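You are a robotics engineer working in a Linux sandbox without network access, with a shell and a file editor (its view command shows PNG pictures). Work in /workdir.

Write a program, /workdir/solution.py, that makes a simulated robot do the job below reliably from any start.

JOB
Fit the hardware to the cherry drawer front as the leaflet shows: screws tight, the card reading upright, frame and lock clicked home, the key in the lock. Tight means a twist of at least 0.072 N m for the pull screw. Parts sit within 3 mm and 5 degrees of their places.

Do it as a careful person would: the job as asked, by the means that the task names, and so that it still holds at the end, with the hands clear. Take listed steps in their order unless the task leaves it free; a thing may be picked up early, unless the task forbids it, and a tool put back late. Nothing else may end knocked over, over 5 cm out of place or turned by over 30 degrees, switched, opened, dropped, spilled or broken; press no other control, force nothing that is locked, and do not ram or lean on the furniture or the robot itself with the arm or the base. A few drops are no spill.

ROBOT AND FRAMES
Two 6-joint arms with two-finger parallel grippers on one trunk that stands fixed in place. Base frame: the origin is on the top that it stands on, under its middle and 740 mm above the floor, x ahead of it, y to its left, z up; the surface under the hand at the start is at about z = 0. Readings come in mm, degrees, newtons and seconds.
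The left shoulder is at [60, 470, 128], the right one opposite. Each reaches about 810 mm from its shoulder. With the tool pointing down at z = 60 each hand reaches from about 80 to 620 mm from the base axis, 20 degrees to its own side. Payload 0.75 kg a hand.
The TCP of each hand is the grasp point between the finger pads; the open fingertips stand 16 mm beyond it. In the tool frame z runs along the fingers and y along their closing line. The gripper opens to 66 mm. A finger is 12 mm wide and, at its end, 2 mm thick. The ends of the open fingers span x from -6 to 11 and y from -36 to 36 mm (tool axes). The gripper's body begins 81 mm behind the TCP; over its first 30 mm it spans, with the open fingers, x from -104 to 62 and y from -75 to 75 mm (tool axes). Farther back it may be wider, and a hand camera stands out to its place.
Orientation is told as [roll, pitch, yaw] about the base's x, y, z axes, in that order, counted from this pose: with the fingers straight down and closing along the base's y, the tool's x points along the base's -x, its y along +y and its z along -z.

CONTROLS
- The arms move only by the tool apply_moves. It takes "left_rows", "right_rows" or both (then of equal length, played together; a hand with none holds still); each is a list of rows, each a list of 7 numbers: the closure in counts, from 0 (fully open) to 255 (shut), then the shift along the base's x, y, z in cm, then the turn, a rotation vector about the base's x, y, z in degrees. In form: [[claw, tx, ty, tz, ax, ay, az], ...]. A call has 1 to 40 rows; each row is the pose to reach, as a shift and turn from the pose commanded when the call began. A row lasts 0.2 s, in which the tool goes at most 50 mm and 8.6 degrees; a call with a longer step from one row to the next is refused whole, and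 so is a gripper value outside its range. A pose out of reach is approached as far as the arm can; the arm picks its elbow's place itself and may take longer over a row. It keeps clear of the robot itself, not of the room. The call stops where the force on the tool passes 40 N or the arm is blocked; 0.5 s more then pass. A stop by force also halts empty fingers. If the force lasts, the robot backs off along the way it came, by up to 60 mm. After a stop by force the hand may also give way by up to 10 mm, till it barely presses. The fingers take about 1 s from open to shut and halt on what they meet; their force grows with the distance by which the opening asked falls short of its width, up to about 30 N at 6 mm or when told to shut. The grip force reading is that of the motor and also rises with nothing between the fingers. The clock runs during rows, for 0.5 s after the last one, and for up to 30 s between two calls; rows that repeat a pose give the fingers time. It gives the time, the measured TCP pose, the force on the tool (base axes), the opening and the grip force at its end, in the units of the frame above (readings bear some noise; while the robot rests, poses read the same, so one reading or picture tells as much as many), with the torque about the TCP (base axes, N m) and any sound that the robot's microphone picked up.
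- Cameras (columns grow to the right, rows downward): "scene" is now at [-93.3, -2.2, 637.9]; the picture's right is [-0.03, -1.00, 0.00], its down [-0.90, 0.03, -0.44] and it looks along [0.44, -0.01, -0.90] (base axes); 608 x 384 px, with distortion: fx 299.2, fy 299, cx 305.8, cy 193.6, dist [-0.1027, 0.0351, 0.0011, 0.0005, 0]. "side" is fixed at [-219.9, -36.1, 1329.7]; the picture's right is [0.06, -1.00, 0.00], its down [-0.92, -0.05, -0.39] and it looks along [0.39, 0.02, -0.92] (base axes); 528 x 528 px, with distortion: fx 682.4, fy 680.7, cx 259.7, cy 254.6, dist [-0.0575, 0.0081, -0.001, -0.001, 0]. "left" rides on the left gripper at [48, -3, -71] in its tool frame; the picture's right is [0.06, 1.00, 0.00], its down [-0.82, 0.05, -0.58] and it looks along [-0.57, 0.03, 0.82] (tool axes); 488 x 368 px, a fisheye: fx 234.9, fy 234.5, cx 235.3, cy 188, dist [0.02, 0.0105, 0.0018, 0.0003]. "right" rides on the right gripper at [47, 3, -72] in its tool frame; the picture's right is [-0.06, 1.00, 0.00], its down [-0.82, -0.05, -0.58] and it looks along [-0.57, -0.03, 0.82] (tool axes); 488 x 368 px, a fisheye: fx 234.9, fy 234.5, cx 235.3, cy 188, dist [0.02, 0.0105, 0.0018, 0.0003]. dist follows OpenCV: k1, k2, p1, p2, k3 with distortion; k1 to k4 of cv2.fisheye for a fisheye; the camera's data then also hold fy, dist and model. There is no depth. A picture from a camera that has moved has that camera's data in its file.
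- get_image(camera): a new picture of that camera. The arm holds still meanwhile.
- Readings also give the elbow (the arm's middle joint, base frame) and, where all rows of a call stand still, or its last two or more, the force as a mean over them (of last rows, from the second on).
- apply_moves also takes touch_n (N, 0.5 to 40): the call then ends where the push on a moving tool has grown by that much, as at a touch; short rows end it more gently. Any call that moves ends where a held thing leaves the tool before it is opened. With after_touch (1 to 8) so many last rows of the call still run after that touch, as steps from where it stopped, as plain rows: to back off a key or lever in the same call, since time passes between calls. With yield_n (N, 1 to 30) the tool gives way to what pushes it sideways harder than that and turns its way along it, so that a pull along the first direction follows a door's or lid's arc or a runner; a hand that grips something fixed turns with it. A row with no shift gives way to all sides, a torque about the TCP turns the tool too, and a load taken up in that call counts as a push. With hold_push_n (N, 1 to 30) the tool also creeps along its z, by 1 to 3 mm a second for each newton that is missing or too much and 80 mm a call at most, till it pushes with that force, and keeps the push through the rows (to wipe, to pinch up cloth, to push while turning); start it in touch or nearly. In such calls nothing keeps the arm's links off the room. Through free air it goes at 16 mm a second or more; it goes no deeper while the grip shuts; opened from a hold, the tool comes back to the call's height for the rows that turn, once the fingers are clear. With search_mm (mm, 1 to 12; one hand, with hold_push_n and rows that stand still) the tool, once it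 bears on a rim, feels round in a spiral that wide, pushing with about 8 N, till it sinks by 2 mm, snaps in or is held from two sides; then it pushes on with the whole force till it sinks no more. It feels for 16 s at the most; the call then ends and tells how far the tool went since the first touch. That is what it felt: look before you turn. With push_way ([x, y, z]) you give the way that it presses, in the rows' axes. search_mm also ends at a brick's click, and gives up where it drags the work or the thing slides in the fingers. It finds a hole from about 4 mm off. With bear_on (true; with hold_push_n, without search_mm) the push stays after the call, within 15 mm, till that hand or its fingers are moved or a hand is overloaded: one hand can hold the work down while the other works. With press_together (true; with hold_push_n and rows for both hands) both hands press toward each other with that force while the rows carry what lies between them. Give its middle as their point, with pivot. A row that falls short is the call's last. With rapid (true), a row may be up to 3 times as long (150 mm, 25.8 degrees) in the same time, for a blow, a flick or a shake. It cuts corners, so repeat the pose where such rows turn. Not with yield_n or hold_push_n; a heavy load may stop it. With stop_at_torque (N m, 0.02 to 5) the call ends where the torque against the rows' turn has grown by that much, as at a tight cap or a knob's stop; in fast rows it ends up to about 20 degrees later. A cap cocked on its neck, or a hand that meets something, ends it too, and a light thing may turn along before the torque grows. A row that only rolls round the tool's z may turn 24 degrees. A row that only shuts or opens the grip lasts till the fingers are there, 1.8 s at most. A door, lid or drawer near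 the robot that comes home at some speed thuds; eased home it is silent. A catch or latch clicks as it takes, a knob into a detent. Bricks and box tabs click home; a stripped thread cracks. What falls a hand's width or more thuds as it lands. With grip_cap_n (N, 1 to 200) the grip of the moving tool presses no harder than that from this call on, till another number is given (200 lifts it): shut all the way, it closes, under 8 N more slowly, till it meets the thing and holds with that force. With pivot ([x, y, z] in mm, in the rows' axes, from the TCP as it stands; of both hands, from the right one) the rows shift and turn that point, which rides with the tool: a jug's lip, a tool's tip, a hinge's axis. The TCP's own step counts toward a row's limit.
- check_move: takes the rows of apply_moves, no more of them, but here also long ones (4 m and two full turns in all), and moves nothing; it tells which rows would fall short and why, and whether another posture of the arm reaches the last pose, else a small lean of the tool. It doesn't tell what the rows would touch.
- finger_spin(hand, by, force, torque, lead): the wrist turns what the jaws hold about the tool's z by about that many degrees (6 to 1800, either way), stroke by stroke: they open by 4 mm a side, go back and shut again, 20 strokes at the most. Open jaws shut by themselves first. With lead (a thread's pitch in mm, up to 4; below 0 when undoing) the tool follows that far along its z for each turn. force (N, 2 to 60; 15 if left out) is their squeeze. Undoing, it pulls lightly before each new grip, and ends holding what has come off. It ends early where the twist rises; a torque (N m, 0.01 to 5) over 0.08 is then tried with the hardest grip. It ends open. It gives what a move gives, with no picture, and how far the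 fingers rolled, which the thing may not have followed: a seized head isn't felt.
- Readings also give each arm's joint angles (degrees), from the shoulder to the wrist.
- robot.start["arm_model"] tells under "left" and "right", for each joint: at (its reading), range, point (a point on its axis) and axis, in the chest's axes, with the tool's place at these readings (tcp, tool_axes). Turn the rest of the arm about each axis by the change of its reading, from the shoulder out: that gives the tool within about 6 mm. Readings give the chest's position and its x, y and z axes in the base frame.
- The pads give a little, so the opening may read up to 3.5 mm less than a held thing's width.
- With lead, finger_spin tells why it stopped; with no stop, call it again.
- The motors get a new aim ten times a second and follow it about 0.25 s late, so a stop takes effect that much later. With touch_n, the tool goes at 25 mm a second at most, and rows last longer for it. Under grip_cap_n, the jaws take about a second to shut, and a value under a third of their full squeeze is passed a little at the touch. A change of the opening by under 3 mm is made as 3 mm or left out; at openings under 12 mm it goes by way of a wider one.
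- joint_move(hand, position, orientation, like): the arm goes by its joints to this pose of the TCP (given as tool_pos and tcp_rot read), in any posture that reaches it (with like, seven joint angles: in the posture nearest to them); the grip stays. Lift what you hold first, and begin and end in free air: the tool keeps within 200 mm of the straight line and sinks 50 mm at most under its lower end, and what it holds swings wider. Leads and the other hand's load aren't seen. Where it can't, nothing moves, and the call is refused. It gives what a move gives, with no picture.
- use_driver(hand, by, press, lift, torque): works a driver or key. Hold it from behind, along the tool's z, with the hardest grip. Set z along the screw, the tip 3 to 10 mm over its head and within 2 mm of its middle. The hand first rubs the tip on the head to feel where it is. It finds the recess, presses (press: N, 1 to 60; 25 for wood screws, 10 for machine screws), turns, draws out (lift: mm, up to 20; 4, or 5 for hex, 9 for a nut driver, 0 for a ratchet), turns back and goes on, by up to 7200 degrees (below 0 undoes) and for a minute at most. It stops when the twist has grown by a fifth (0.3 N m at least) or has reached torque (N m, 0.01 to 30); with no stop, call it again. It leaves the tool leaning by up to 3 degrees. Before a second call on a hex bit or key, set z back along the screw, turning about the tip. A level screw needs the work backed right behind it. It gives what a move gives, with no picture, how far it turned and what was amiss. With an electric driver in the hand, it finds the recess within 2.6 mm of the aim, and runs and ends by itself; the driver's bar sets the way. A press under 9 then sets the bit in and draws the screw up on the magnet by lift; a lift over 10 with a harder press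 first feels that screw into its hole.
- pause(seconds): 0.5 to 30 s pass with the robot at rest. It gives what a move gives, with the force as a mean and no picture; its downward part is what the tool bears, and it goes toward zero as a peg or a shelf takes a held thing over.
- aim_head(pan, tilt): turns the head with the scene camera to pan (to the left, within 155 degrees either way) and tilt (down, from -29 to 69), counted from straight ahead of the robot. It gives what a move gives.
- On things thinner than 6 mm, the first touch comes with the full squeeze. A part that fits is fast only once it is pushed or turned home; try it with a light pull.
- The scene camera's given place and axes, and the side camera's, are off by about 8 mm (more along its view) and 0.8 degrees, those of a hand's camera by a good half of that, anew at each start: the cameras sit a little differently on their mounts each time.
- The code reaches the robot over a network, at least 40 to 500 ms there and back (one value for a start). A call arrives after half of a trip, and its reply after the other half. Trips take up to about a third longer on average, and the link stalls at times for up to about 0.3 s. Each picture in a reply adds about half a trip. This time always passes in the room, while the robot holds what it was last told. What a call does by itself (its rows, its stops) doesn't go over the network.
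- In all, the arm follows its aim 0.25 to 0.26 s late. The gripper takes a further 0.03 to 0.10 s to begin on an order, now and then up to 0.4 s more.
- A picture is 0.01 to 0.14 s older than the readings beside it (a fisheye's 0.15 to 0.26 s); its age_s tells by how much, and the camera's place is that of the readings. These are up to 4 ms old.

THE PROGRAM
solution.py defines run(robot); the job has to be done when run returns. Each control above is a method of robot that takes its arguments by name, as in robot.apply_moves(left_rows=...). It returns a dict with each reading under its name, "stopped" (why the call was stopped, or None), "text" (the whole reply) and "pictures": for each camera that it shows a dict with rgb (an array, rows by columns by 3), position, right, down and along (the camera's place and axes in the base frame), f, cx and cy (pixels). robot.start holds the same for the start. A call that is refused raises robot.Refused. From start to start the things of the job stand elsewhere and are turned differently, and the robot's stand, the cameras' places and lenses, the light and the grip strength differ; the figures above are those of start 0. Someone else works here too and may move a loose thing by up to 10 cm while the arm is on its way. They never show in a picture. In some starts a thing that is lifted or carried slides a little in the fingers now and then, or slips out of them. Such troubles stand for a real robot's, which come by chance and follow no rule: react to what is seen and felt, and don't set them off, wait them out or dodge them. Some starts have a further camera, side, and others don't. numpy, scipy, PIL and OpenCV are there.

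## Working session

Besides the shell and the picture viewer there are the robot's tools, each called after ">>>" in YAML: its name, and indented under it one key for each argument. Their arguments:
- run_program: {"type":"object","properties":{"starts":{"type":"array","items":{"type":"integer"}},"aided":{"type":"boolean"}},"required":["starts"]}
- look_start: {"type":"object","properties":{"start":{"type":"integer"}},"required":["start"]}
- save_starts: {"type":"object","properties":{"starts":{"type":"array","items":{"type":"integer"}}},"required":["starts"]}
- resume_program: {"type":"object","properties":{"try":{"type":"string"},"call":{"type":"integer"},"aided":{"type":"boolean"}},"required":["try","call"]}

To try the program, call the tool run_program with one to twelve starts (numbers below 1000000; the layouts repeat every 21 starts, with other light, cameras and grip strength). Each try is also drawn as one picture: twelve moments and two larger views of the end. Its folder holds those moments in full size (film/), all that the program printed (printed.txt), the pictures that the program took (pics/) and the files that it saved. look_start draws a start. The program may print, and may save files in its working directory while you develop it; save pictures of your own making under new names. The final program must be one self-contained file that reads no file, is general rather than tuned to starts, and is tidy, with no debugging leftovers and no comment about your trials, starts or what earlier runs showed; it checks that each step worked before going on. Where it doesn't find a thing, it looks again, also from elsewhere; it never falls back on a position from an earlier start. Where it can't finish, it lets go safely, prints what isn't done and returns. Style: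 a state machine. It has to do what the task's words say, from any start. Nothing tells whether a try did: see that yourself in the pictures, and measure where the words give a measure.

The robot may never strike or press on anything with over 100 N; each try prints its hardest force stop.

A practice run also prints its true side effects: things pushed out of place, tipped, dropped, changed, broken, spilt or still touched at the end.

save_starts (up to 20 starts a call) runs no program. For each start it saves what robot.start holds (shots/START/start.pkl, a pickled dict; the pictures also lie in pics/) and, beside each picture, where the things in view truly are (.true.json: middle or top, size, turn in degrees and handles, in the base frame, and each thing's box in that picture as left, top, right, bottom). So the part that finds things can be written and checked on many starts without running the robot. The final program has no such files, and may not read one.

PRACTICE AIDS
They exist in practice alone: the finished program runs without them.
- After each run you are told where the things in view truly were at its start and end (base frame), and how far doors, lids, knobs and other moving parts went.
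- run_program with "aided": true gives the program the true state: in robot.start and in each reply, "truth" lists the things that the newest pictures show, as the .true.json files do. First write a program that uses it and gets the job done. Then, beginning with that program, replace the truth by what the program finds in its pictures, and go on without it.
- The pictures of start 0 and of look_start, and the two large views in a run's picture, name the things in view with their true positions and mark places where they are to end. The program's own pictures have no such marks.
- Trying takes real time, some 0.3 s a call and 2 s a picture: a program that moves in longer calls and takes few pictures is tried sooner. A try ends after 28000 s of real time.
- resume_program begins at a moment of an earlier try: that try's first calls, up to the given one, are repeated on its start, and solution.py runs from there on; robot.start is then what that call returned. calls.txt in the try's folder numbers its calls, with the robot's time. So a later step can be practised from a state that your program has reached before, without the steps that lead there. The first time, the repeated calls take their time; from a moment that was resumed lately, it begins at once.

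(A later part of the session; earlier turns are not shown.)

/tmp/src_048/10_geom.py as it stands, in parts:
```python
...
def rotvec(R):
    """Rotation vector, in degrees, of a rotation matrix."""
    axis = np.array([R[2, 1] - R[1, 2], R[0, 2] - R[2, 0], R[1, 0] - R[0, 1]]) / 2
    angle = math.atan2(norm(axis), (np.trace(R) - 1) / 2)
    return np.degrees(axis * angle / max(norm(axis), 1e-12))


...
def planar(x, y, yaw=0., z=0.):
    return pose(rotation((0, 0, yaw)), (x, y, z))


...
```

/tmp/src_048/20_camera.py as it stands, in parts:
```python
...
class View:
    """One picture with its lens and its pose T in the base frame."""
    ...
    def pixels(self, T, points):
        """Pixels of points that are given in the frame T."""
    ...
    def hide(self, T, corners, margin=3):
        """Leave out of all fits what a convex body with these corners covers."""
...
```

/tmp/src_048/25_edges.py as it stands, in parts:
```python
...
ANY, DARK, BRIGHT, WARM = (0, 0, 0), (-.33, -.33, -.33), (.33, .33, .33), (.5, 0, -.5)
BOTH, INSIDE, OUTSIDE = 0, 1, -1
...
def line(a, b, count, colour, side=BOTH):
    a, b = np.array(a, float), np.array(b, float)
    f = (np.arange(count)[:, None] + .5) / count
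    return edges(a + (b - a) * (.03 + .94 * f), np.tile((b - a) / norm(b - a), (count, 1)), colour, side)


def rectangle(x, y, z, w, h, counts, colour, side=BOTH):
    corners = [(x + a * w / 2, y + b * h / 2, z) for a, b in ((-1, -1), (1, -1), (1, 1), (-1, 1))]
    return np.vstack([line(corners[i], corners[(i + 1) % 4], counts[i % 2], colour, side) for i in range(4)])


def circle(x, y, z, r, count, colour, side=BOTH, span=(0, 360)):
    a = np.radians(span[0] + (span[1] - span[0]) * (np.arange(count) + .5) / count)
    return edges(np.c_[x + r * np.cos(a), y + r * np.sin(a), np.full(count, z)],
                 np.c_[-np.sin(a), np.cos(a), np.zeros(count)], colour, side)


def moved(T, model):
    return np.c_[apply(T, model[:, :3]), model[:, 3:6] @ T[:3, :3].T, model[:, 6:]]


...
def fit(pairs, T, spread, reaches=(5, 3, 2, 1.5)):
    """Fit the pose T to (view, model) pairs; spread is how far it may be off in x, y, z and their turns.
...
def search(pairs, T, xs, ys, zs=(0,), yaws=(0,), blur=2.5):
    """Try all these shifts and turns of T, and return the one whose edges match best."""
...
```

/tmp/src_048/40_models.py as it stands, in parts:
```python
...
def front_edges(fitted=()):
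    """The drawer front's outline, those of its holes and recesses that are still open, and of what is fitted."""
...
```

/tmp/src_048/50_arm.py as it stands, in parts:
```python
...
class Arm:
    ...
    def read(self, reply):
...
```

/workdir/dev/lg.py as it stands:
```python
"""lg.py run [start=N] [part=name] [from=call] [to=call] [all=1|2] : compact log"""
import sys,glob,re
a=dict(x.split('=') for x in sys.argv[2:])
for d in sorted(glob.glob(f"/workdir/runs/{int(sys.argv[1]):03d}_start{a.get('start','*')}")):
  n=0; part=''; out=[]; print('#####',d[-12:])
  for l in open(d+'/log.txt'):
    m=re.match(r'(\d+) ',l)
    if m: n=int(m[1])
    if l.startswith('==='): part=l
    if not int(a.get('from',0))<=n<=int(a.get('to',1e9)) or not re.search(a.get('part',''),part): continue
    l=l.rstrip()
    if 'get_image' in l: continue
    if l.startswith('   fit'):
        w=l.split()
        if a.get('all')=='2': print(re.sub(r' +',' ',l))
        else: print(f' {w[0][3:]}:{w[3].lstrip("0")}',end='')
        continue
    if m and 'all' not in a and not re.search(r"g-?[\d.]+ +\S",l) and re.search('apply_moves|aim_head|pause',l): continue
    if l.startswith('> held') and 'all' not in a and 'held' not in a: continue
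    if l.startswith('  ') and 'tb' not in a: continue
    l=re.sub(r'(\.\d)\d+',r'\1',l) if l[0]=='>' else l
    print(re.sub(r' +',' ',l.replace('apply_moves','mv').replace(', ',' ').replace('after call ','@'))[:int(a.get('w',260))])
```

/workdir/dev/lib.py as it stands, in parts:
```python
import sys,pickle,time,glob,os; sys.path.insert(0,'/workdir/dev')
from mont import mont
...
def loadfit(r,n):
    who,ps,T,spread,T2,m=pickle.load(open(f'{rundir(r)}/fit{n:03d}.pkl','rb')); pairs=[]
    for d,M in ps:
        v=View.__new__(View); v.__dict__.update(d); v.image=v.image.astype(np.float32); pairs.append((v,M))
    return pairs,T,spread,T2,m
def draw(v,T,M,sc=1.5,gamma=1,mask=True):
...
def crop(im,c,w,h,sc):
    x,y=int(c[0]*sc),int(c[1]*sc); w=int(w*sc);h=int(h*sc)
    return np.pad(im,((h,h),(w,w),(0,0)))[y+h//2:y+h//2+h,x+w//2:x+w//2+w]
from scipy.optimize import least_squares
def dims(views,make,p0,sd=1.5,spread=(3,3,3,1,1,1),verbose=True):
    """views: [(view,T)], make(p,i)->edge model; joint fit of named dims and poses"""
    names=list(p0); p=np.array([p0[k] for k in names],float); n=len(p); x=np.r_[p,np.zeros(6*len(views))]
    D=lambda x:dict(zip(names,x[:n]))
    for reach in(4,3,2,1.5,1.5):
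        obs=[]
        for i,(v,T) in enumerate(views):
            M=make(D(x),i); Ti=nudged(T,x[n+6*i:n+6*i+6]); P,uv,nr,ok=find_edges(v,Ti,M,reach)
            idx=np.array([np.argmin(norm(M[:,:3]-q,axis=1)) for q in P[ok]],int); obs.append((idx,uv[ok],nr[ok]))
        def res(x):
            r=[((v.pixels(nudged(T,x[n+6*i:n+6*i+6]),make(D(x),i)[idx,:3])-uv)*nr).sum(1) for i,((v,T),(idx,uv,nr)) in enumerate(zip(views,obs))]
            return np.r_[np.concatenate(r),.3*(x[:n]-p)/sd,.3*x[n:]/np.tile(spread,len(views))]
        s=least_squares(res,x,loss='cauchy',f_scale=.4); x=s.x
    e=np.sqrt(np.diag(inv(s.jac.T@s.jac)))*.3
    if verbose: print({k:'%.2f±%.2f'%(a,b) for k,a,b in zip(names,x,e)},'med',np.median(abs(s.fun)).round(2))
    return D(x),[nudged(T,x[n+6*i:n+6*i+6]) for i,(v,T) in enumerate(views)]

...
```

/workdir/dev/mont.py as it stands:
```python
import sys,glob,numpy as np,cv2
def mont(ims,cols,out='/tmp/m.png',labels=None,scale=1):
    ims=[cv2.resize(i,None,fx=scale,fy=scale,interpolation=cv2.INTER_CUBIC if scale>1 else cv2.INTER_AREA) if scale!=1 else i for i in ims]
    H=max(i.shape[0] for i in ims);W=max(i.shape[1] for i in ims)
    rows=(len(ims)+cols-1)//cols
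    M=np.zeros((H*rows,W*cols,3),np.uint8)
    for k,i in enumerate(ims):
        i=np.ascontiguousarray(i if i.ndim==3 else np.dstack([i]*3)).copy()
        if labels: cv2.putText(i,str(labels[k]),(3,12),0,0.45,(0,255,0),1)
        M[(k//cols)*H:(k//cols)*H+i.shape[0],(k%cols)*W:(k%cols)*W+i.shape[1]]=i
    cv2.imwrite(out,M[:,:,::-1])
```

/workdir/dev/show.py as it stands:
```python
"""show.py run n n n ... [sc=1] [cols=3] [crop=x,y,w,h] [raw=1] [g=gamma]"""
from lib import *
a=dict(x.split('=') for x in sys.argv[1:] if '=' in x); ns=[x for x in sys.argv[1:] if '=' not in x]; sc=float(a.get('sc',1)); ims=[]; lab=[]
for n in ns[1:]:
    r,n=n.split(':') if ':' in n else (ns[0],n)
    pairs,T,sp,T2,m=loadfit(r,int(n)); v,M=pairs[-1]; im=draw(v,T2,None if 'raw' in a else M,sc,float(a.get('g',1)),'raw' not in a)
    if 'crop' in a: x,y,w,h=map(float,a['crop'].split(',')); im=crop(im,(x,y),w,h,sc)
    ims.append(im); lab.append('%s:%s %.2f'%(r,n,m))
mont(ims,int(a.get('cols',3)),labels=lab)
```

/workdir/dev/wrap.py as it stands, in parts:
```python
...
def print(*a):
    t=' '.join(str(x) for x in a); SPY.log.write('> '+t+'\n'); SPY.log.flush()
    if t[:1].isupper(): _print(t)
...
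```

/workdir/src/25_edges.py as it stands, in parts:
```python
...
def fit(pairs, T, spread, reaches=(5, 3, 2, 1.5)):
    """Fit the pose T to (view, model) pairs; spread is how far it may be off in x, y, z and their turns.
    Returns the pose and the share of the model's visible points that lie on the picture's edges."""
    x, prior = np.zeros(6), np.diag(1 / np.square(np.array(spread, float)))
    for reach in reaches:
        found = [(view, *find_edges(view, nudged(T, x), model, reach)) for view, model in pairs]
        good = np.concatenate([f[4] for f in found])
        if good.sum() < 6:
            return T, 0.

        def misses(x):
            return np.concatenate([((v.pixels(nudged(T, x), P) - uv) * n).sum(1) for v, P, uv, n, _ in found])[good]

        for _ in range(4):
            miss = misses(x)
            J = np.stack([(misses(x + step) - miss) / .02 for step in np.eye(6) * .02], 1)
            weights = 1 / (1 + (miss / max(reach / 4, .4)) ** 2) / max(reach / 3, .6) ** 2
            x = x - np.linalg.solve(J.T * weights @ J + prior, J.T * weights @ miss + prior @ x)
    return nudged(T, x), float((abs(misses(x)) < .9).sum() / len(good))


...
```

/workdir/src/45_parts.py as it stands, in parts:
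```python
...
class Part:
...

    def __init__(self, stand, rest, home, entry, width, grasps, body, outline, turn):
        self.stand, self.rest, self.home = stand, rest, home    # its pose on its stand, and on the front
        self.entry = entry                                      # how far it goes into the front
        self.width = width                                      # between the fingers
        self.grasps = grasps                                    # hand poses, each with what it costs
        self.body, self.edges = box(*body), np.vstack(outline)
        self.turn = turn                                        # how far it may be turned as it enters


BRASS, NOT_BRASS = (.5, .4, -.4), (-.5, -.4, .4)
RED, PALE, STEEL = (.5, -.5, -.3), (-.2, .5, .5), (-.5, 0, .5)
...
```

View /tmp/m.png

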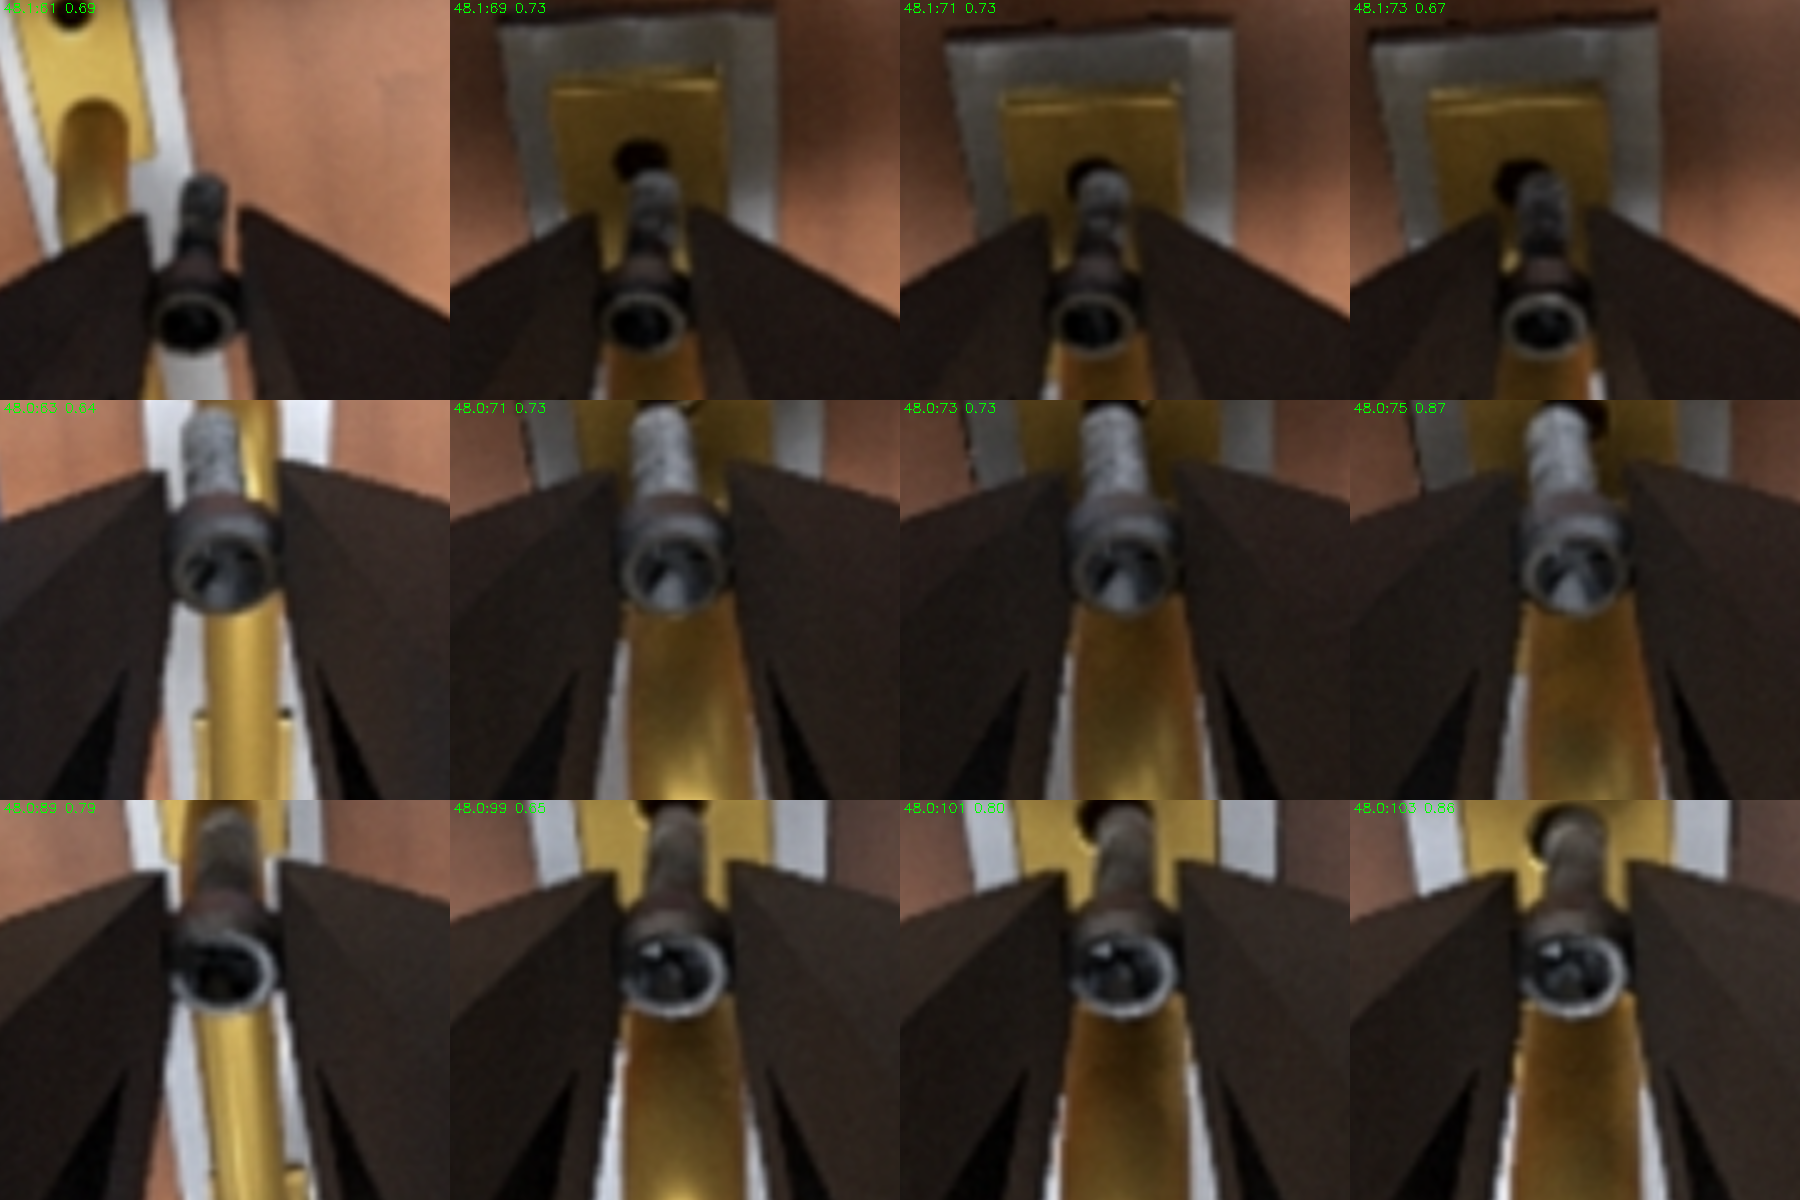

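```bash
cd /workdir/dev && cat > /tmp/a.py <<'E'
import sys; sys.path.insert(0,'/workdir/dev')
from lib import *
L=[('48.1',65),('48.1',69),('48.0',67),('48.0',71),('48.0',93),('48.0',99)]
import re
for s in (2,3):
    t=open(f'/workdir/runs/048_start{s}/log.txt').read()
    for nm in('near','far'):
        L.append((f'48.{s}',int(re.search(r'fit(\d+) feel',t[t.index(f'seat {nm} screw'):])[1])))
V=[]
for r,n in L:
    pairs,T,sp,T2,m=loadfit(r,n); V.append((pairs[0][0],T2))
    v=pairs[0][0]; v.hidden=View.__dict__['__init__'] and v.hidden
print([ (inv(T)@v.T)[:3,3] for v,T in V][:3])
def make(p,i):
    return np.vstack([line(*((0,s*p['rs'],1),(0,s*p['rs'],13))[::s],10,STEEL) for s in(-1,1)]+[circle(0,0,p['zt'],p['rt'],10,STEEL,BOTH,(105,255)),circle(0,0,22,p['ri'],16,DARK),circle(0,0,p['zh'],p['rh'],10,ANY,BOTH,(-60,60))])
for v,T in V:
    v.hidden[:]=0
p,Ts=dims(V,make,dict(rs=2.5,zt=0,rt=2.4,ri=3.1,zh=21.9,rh=4),sd=.4,spread=(1,1,.1,2,2,.1))
for (v,T0),T in zip(V,Ts): d=inv(T0)@T; print(d[:3,3],rotvec(d[:3,:3]))
ims=[crop(draw(v,T,make(p,0),6),v.pixels(T,np.array([0,0,8.])),55,70,6) for (v,_),T in zip(V,Ts)]
mont(ims,5)
E
python3 /tmp/a.py
```

```text
[array([-68.46,   7.76,  98.61]), array([-68.74,   8.35,  98.51]), array([-47.08,   4.42,  90.13])]
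{'rs': '4.29±0.03', 'zt': '-3.27±0.51', 'rt': '2.42±0.09', 'ri': '2.74±0.02', 'zh': '20.28±0.18', 'rh': '4.23±0.10'} med 0.21
[ 0.85  0.01 -0.02] [ 0.59 -1.04  0.  ]
[-0.13 -0.09 -0.01] [-1.17  1.02  0.  ]
[ 1.24 -0.75  0.02] [-2.44 -3.41  0.  ]
[ 1.35 -1.4   0.02] [-3.65 -3.98  0.  ]
[-1.13  0.04 -0.01] [-0.29  3.46 -0.  ]
[-1.36 -0.16 -0.02] [-0.96  4.24  0.  ]
[-0.41  0.26 -0.01] [ 0.92  4.62 -0.  ]
[ 2.18 -0.46  0.01] [-1.69 -5.62  0.  ]
[-0.27  0.29  0.01] [ 0.59  0.65 -0.  ]
[3.99 0.27 0.02] [ 4.28 -8.13 -0.  ]
```

View /tmp/m.png

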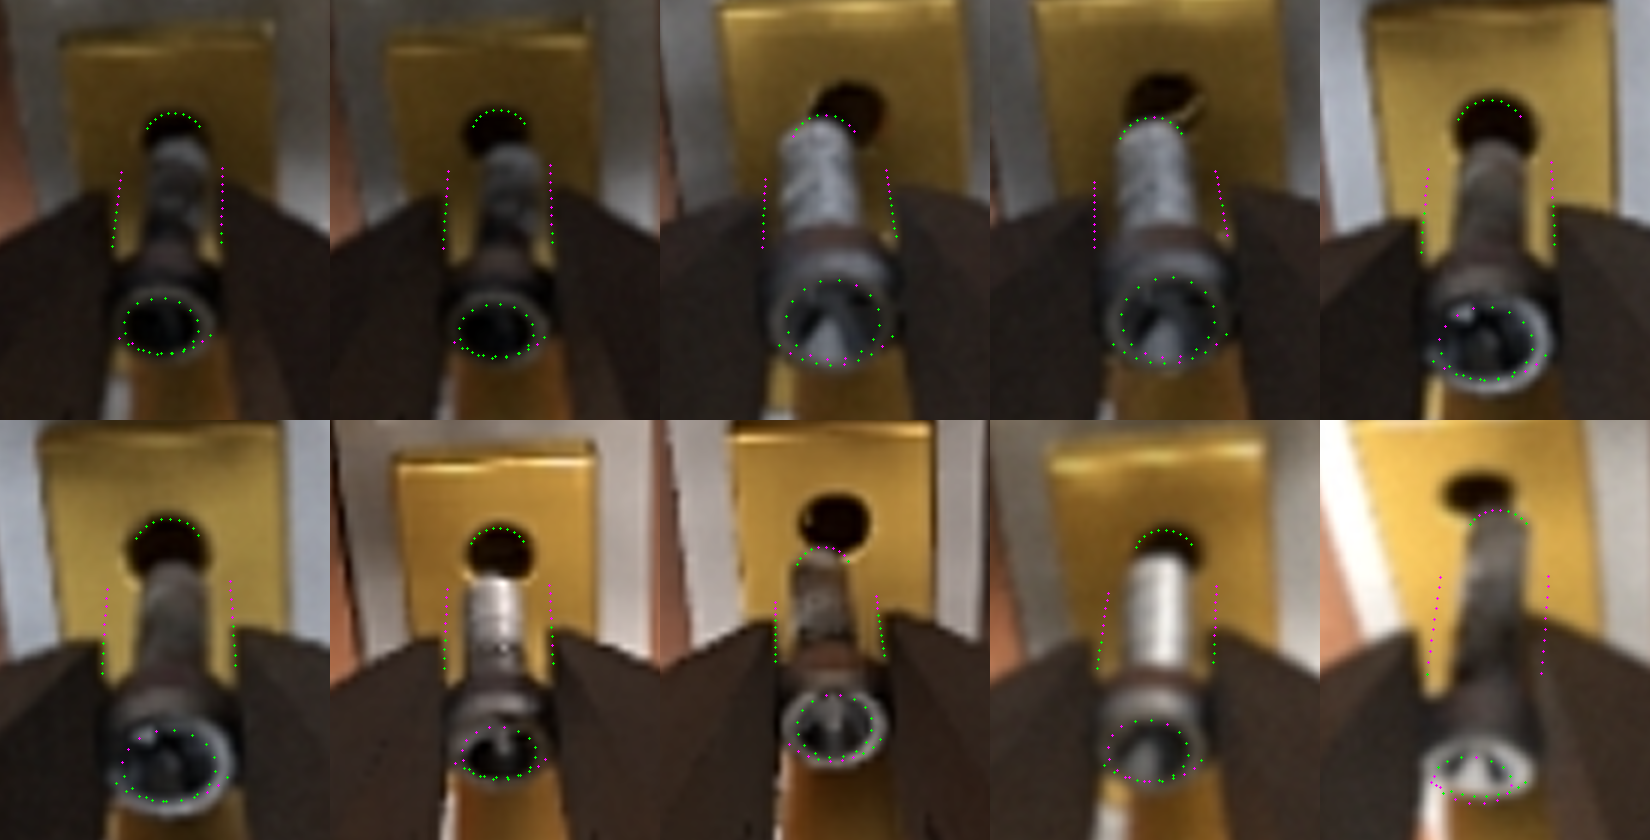

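```bash
cd /workdir/dev && python3 - <<'E'
s=open('/tmp/a.py').read()
s=s.replace("    v.hidden[:]=0\n","    v.hidden=cv2.erode(v.hidden,np.ones((5,5),np.uint8))\n").replace("10,STEEL,BOTH,(105,255)","10,(0,0,1),BOTH,(115,245)").replace("s*p['rs'],13","s*p['rs'],10").replace("for reach in","for reach in")
open('/tmp/a.py','w').write(s)
s=open('lib.py').read().replace("verbose=True):","verbose=True,reaches=(4,3,2,1.5,1.5)):").replace("for reach in(4,3,2,1.5,1.5):","for reach in reaches:")
open('lib.py','w').write(s)
E
sed -i 's/spread=(1,1,.1,2,2,.1))/spread=(1,1,.1,2,2,.1),reaches=(2.5,2,1.5,1.5))/' /tmp/a.py; python3 /tmp/a.py
```

```text
[array([-68.46,   7.76,  98.61]), array([-68.74,   8.35,  98.51]), array([-47.08,   4.42,  90.13])]
{'rs': '2.50±0.40', 'zt': '0.33±0.29', 'rt': '2.22±0.09', 'ri': '2.66±0.03', 'zh': '22.18±0.16', 'rh': '3.37±0.12'} med 0.16
[ 0.91  0.54 -0.  ] [ 1.95 -1.42 -0.  ]
[ 0.86  0.86 -0.01] [ 1.55 -1.86  0.  ]
[-0.21 -1.25 -0.  ] [-3.94  0.04 -0.  ]
[-0.18 -1.45  0.  ] [-3.32 -0.66  0.  ]
[ 0.04  0.18 -0.  ] [-0.43  0.77 -0.  ]
[ 0.02  0.02 -0.  ] [-0.79  0.92 -0.  ]
[ 1.98 -0.4  -0.  ] [-1.54 -4.92 -0.  ]
[ 0.02 -0.77  0.02] [-2.52  0.66 -0.  ]
[-0.21 -0.06  0.01] [-0.67  0.49 -0.  ]
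[-0.76  0.1  -0.01] [ 1.81 -0.15  0.  ]
```

View /tmp/m.png

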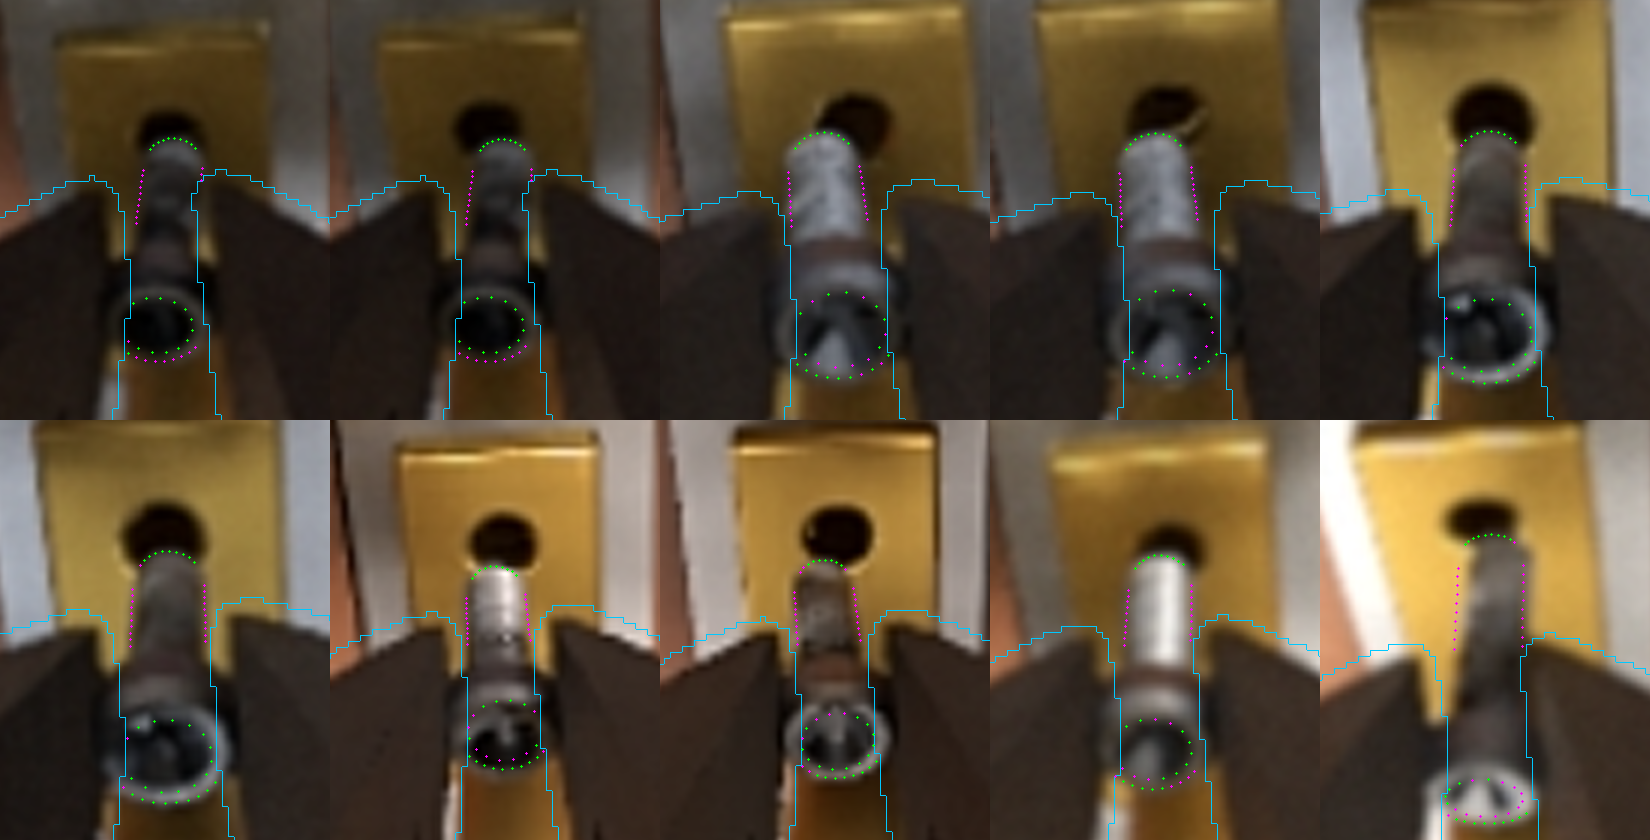

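```bash
cd /workdir/dev && sed -i "s/\[::s\],10,STEEL/[::-s],10,STEEL/; s/rs=2.5,/rs=2.3,/" /tmp/a.py && cat >> /tmp/a.py <<'E'
W=[]
for (r,n),(v,T) in zip(L,zip([v for v,_ in V],Ts)):
    pairs,_,sp,F,m=loadfit(r,n+1); v2=pairs[0][0]; v2.hidden=v.hidden.copy()
    v2.hide(T,np.vstack([circle(0,0,z,2.4,8,ANY)[:,:3] for z in(0,20)]),1); W.append((v2,F))
def mk(p,i):
    feet=[np.vstack([rectangle(p['fx'],0,26,p['fw'],p['fh'],(14,10),BRASS,INSIDE),rectangle(p['fx'],0,22,p['fw']+p['d'],p['fh']+p['d'],(14,10),BRASS,OUTSIDE),circle(60,0,26,p['r'],20,DARK)])]
    return np.vstack([front_edges(['plate']),rectangle(0,-34,22,p['pw'],p['ph'],(40,12),ANY,INSIDE)]+[moved(planar(0,-34,y),feet[0]) for y in(0,180)])
p,Fs=dims(W,mk,dict(fx=50.9,fw=37.4,fh=17,d=.5,r=2.75,pw=149.5,ph=27.6),sd=.5,reaches=(3,2,1.5,1.5))
for (v,F0),F,T in zip(W,Fs,Ts): print((inv(F)@T)[:3,3],(inv(F0)@F)[:3,3])
ims=[crop(draw(v,F,np.vstack([mk(p,0),moved(inv(F)@T,make(dict(rs=2.25,zt=0,rt=2.2,ri=2.7,zh=22,rh=3.4),0))]),4),v.pixels(T,np.array([0,0,0.])),85,90,4) for (v,_),T,F in zip(W,Ts,Fs)]
mont(ims,5)
E
python3 /tmp/a.py
```

```text
[array([-68.46,   7.76,  98.61]), array([-68.74,   8.35,  98.51]), array([-47.08,   4.42,  90.13])]
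{'rs': '2.53±0.01', 'zt': '0.37±0.30', 'rt': '2.26±0.09', 'ri': '2.63±0.03', 'zh': '22.23±0.16', 'rh': '3.35±0.11'} med 0.13
[ 0.95  0.59 -0.01] [ 1.95 -1.52  0.  ]
[ 0.91  1.01 -0.02] [ 1.82 -1.95  0.  ]
[-0.19 -1.3   0.01] [-3.58 -0.38  0.  ]
[-0.14 -1.46  0.  ] [-3.49 -0.82  0.  ]
[ 0.07  0.06 -0.01] [-0.69  0.68  0.  ]
[ 0.07  0.07 -0.  ] [-0.58  0.74  0.  ]
[ 2.01 -0.45 -0.  ] [-0.92 -5.1  -0.  ]
[ 0.02 -1.02  0.02] [-3.2   0.73 -0.  ]
[-0.18 -0.04  0.03] [-0.69  0.32 -0.  ]
[-0.96  1.11 -0.03] [6.57 0.27 0.  ]
{'fx': '51.02±0.09', 'fw': '34.92±0.17', 'fh': '16.38±0.04', 'd': '-0.72±0.15', 'r': '3.14±0.04', 'pw': '148.62±0.30', 'ph': '27.53±0.04'} med 0.18
[-60.08 -33.92  28.25] [ 0.06 -0.01  0.04]
[-59.65 -33.2   28.97] [0.01 0.11 0.07]
[-60.41 -36.28  30.57] [-0.31 -0.76  0.19]
[-59.5  -35.01  30.66] [-0.36 -0.59  0.18]
[ 59.46 -33.57  30.28] [0.27 0.19 0.09]
[ 59.58 -34.25  30.54] [ 0.28 -0.05  0.09]
[-59.86 -34.92  31.81] [ 0.24  0.43 -0.  ]
[ 59.9  -32.32  31.7 ] [0.06 0.11 0.08]
[-60.3  -34.56  29.36] [ 0.17  0.44 -0.01]
[ 61.32 -35.65  29.18] [-0.04  0.31  0.3 ]
```

View /tmp/m.png

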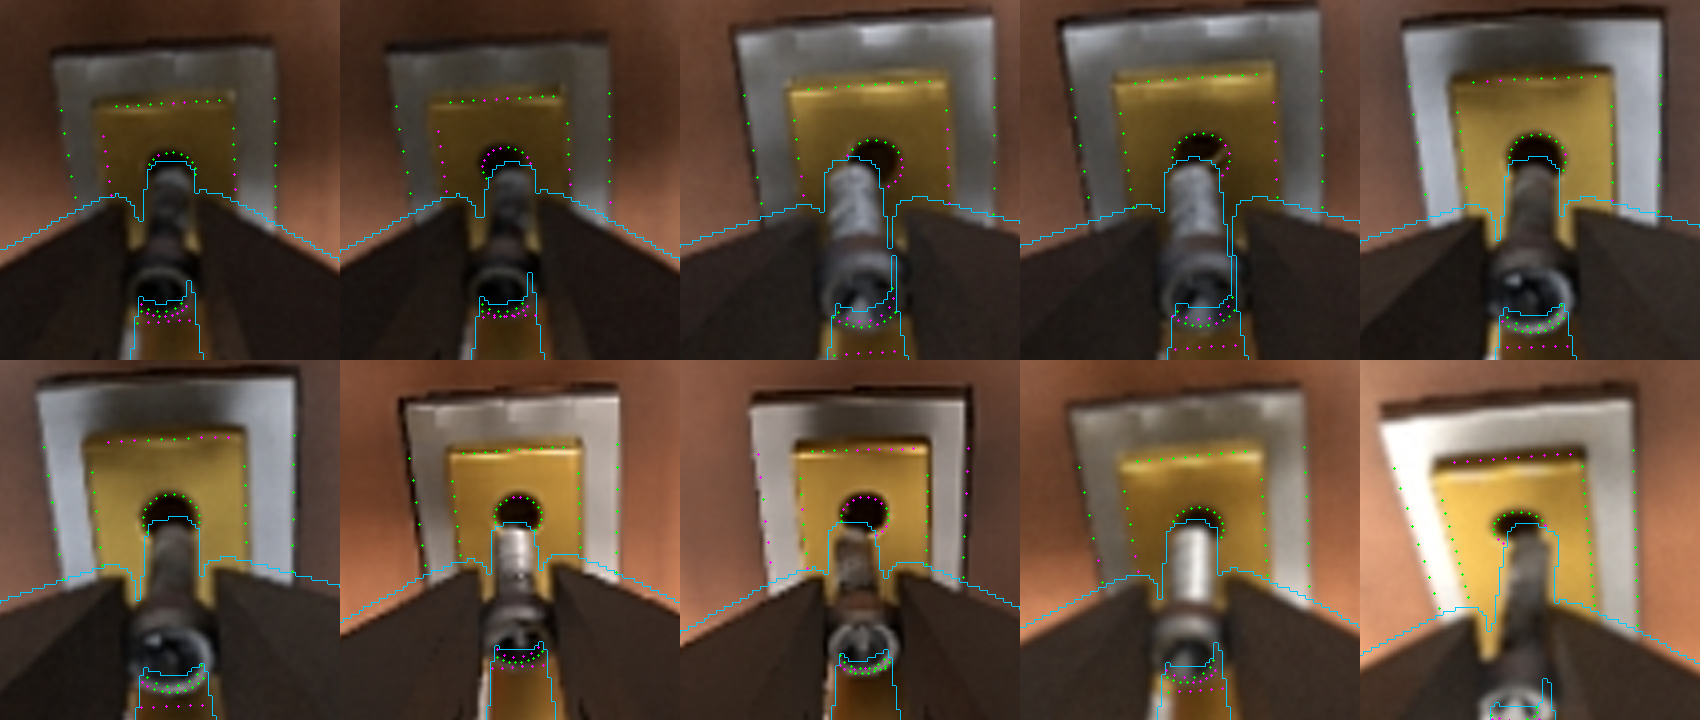

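```bash
cd /workdir && python3 dev/lg.py 48 start=2 part='(seat|press) (frame|ring|lock)' held=1 w=150; python3 dev/lg.py 48 start=1 part='(take|seat|press) card|press' w=150
```

```text
##### s/048_start2
=== seat frame @311 t=463.7
 163:.91> held [-0.0 -0.0 -0.1] [-0.1 -0.2 0.2 ] 0.9
 164:.89> off [0.7 0.0 7.9] [ 0.1 0.0 -0.2 ]
 165:.94> held [-0.0 -0.0 -0.1] [-0.2 -0.1 0.2 ] 0.9
 166:.89> off [-0.0 0.3 7.9] [ 0.2 0.1 -0.1]
 167:.90> held [-0.0 -0.0 -0.1] [-0.1 -0.2 0.1] 0.9
 168:.89> off [0.0 0.1 7.9 ] [ 0.1 0.1 -0.2 ]
 169:.91> held [-0.1 -0.1 -0.0] [-0.0 -0.1 0.1] 0.9
 170:.90> off [ 0.0 -0.0 4.4] [ 0.0 0.0 -0.1]
 171:.87> held [-0.1 -0.0 -0.0] [-0.0 -0.1 0.1] 0.8
 172:.88> off [0.1 0.2 0.7] [-0.2 0.0 -0.0]
 173:.93> held [-0.1 -0.0 -0.0] [ 0.0 -0.1 0.1] 0.9
 174:.88> off [0.2 0.1 0.7] [-0.2 0.0 -0.0]
 175:1.00 176:.99> lies [0.1 0.1 0.7] [ 0. -0.1 -0.0]
=== press frame @331 t=487.0
 177:.88 178:.98> lies [0.2 0.1 0.7] [-0.2 -0.2 -0.0]
336 493.7 mv [] l [264.1 9.9 41.5] [0.6 0.9 11.1] F[1.7 -1.2 24.6] w38.0 g0.1 ['heard: snap']
> pushed 8 heard: snap [ 0.2 -0.4 0.3]
> pushed 16 head pan tilt: [-0.1 60.0] [ 0.2 -0.3 0.3]
> pushed 24 head pan tilt: [-0.1 60.0] [ 0.1 -0.3 0.5 ]
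 179:1.00 180:.94> lies [ 0.2 0.0 -0.7] [ 0.0 -0.1 0. ]
=== seat ring @363 t=535.4
 193:.77> held [ 0.1 -0.1 -0.0] [-0.3 0.2 -0. ] 0.7
 194:1.00> off [1.1 1.2 2.9] [-0.3 0.1 0.0]
 195:.73> held [ 0.1 -0.1 -0.0] [-0.3 0.2 -0. ] 0.7
 196:1.00> off [ 0.7 -0.5 2.6] [-0.5 0.0 0.0]
 197:.77> held [ 0.1 -0.0 -0.0] [-0.3 0.2 0. ] 0.7
 198:1.00> off [ 0.4 -0.1 3.4] [-0.4 0.0 0.0]
 199:.65> held [ 0.1 -0.1 -0.0] [-0.2 0.1 0. ] 0.6
 200:1.00> off [-0.0 -0.1 3.4] [-0.3 0.0 0.1]
 201:.79> held [ 0.1 -0.1 -0.0] [-0.3 0.1 -0. ] 0.7
 202:1.00> off [-0.1 -0.0 0.8] [-0.6 -0.1 0.0]
 203:1.00 204:.85> lies [ 0.7 0.0 -0.5] [-0.2 -0.2 0. ]
=== seat lock @404 t=593.0
 217:.96> held [-0.0 -0.0 -0.0] [-0.0 0.3 -1.8] 0.9
 218:.96> off [ 0.3 0.5 18.4 ] [ 0.1 -0.2 0.0]
 219:.92> held [ 0.0 -0.0 -0.0] [-0.0 0.3 -1.9 ] 0.9
 220:1.00> off [ 0.0 0.1 19.4] [ 0.0 -0.2 -0.0]
 221:.92> held [ 0.0 -0.0 -0.0] [-0.0 0.3 -1.9] 0.9
 222:.98> off [-0.1 0.4 14.6] [-0.0 -0.2 -0.1]
 223:.92> held [ 0.0 -0.0 -0.0] [-0.0 0.3 -1.8] 0.9
 224:1.00> off [-0.3 -0.0 12.2] [-0.3 -0.3 0.0]
 225:.92> held [ 0.0 -0.0 -0.0] [-0.0 0.3 -1.7] 0.9
 226:1.00> off [-0.4 -0.1 12.2] [-0.7 -0.5 0.1 ]
 227:1.00 228:.90> lies [ 1.3 -0.1 -0.8] [-0.1 0.2 -0.6]
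=== press lock @422 t=614.7
 229:1.00 230:1.00> lies [ 0.5 -0.1 0.4] [0.0 0.1 0.2]
429 624.9 mv [] l [376.7 32.3 44.0] [0.3 1.2 11.1] F[1.4 -2.5 23.0] w8.8 g0.1 ['heard: snap']
> pushed 8 heard: snap [ 0.6 -0.7 0.2]
> pushed 16 head pan tilt: [-0.1 60.0] [ 0.6 -0.6 0.2]
431 628.5 mv [] l [376.6 32.4 44.3] [0.0 0.9 11.0] F[-9.2 13.7 -3.3] w8.7 g0.1 stopped in row 5 (left hand): the force on the tool passed its limit at
EXC Traceback (most recent call last):
<run_path>.Trouble: the left arm was stopped: stopped in row 5 (left hand): the force on the tool passed its limit at 40 N (the readings are from afte
##### s/048_start1
=== take card @182 t=294.7
> grasp gap -3.6 spin -118.8 [ 0. 0. 15.4]
 97:.92 98:.90 99:.90 100:1.00 101:.88 102:1.00> grasp [-0.8 -0.4 0.2] [-0.5 0.5 0.0]
> width 37.4 7.2
 103:1.00 104:1.00=== seat card @204 t=339.4
 109:.93 110:.87> off [-0.4 -0.1 5.2] [ 0.3 -0.0 0.3]
 111:.98 112:.86> off [ 0.3 -0.5 8.4 ] [-0.3 -0.2 -0.0]
 113:.98 114:.87> off [-0.0 -0.6 4.2 ] [-0.1 -0.3 -0.0]
 115:1.00 116:.89> off [ 0.0 -0.1 4.1] [ 0.1 -0.4 -0.0]
 117:1.00 118:.88> off [0.2 0.1 4.0] [ 0.3 -0.5 -0.0]
 119:1.00 120:1.00> lies [ 0.3 0.5 -0.1] [ 0.5 -0.0 0.0]
=== press frame @269 t=432.4
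 149:1.00 150:.98> lies [0.3 0.0 0.5] [-0.3 -0.1 -0.1]
274 440.4 mv [] l [257.7 41.3 40.5] [-0.2 0.9 -8.4] F[4.5 -11.3 26.6] w38.1 g0.4 ['heard: snap']
> pushed 8 heard: snap [-0.4 0.0 -0.0]
> pushed 16 head pan tilt: [-0.1 59.9] [-0.3 -0.0 -0.0]
> pushed 24 head pan tilt: [-0.1 59.9] [-0.4 -0.3 0.0]
 151:1.00 152:.99> lies [ 0.0 -0.0 -0.6] [ 0.1 -0.1 -0.1]
=== press lock @353 t=555.2
 197:1.00 198:.91> lies [ 0.1 0.2 -0.0] [-0.1 0.0 -0.0]
361 567.8 mv [] l [372.1 27.0 43.7] [-0.2 1.6 -8.5] F[8.6 -12.2 26.8] w9.1 g0.1 ['heard: snap']
> pushed 8 heard: snap [-0.9 -0.7 -0.8]
> pushed 16 head pan tilt: [-0.1 59.9] [-0.9 -0.6 -0.8 ]
363 571.9 mv [] l [371.9 26.7 43.7] [-0.1 1.3 -8.8] F[9.4 -14.8 5.6] w9.1 g0.0 stopped in row 7 (left hand): the force on the tool passed its limit at
EXC Traceback (most recent call last):
<run_path>.Trouble: the left arm was stopped: stopped in row 7 (left hand): the force on the tool passed its limit at 40 N (the readings are from afte
```

```bash
cd /workdir && grep -v RESUME runs/049_start*/solution.py | grep -n "check_move" -B8 -A8 | cut -c1-200 | head -40; grep check_move runs/049_start*/log.txt | cut -c1-420 | awk 'NR==1||NR==30||NR==8'; grep -h "left the tool" runs/048*/log.txt | cut -c1-400; python3 dev/show.py 48.1 97 98 101 119 sc=1 cols=4 raw=1
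```

```text
1089-    arm=self.right; A=arm.forward(arm.aim)[0]
1090-    def row(T): return [0,*((T[:3,3]-A[:3,3])/10).tolist(),*rotvec(T[:3,:3]@A[:3,:3].T).tolist()]
1091-    first=True
1092-    for bearing in(40,):
1093-      for spin,roll,lean in[(s,0,0) for s in(0,30,60,75,90,105,120,150,-30,-60,-75,-90,-105,-120,-150)]+[(s,r,0) for s in(75,-105) for r in(4,8)]+[(s,0,l) for s in(75,-105,60,-120) for l in(-15,1
1094-        rs=np.arange(230,110,-4); u=np.array([math.cos(math.radians(bearing)),math.sin(math.radians(bearing))]); t=np.array([-u[1],u[0],0])
1095-        Ts=[pose(rotation(t*roll)@rotation((0,0,bearing+spin)),(*(arm.shoulder+r*u),29))@grasp(0,0,0,lean) for r in rs]
1096-        pre=[blend(A,shift(z=100)@Ts[0],.5) if abs(spin+bearing)<170 else hand_down(300,-250,200,100),shift(z=100)@Ts[0]]
1097:        o=self.robot.check_move(right_rows=[row(T) for T in pre+Ts])
1098-        if first: print('KEYS',list(o.keys()),o['text'][:600]); first=False
1099-        m=re.search(r'rows? (\d+)',o['text'])
1100-        print('probe',spin,roll,lean,rs[int(m[1])-3] if m else None,o['text'][:0])
1101-    return 'done'
1102-Job.prepare=_probe
1103-
1104-
1105-
1 0.0 check_move [] r None None FNone wNone gNone  ["right hand would fall short: row 29, 30, 31, 32 (row 29: the arm would meet the robot's body; short by 5.0 mm and 0.0 degrees; no clear posture reaches the last pose from here)"]
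8 0.0 check_move [] r None None FNone wNone gNone  ['right hand would fall short: row 2, 3, 4, 5, 6, 7, 8, 9, 10, 11, 12, 13, 14, 15, 16, 17, 18, 19, 20, 21, 22, 23, 24, 25, 26, 27, 28, 29, 30, 31, 32 (row 2: joint 6 at its end (1 is at the shoulder); short by 14.0 mm and 34.0 degrees; no clear posture reaches the last pose from here)']
289 423.4 apply_moves [] l [257.3, 34.8, 98.6] [-2.7, -0.2, -7.8] F[-2.9, 5.3, -1.7] w0.0 g23.2 stopped in row 17 (left hand): the held thing left the tool; the commanded pose is now the measured one ['stopped in row 17 (left hand): the held thing left the tool; the commanded pose is now the measured one']
<run_path>.Trouble: the left arm was stopped: stopped in row 17 (left hand): the held thing left the tool; the commanded pose is now the measured one
222 348.5 apply_moves [] r [287.1, -221.6, 87.2] [-1.8, -0.9, -47.4] F[-5.2, -5.9, -3.3] w14.4 g0.0 stopped in row 12 (right hand): the held thing left the tool; the commanded pose is now the measured one ['stopped in row 12 (right hand): the held thing left the tool; the commanded pose is now the measured one']
<run_path>.Trouble: the right arm was stopped: stopped in row 12 (right hand): the held thing left the tool; the commanded pose is now the measured one
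```

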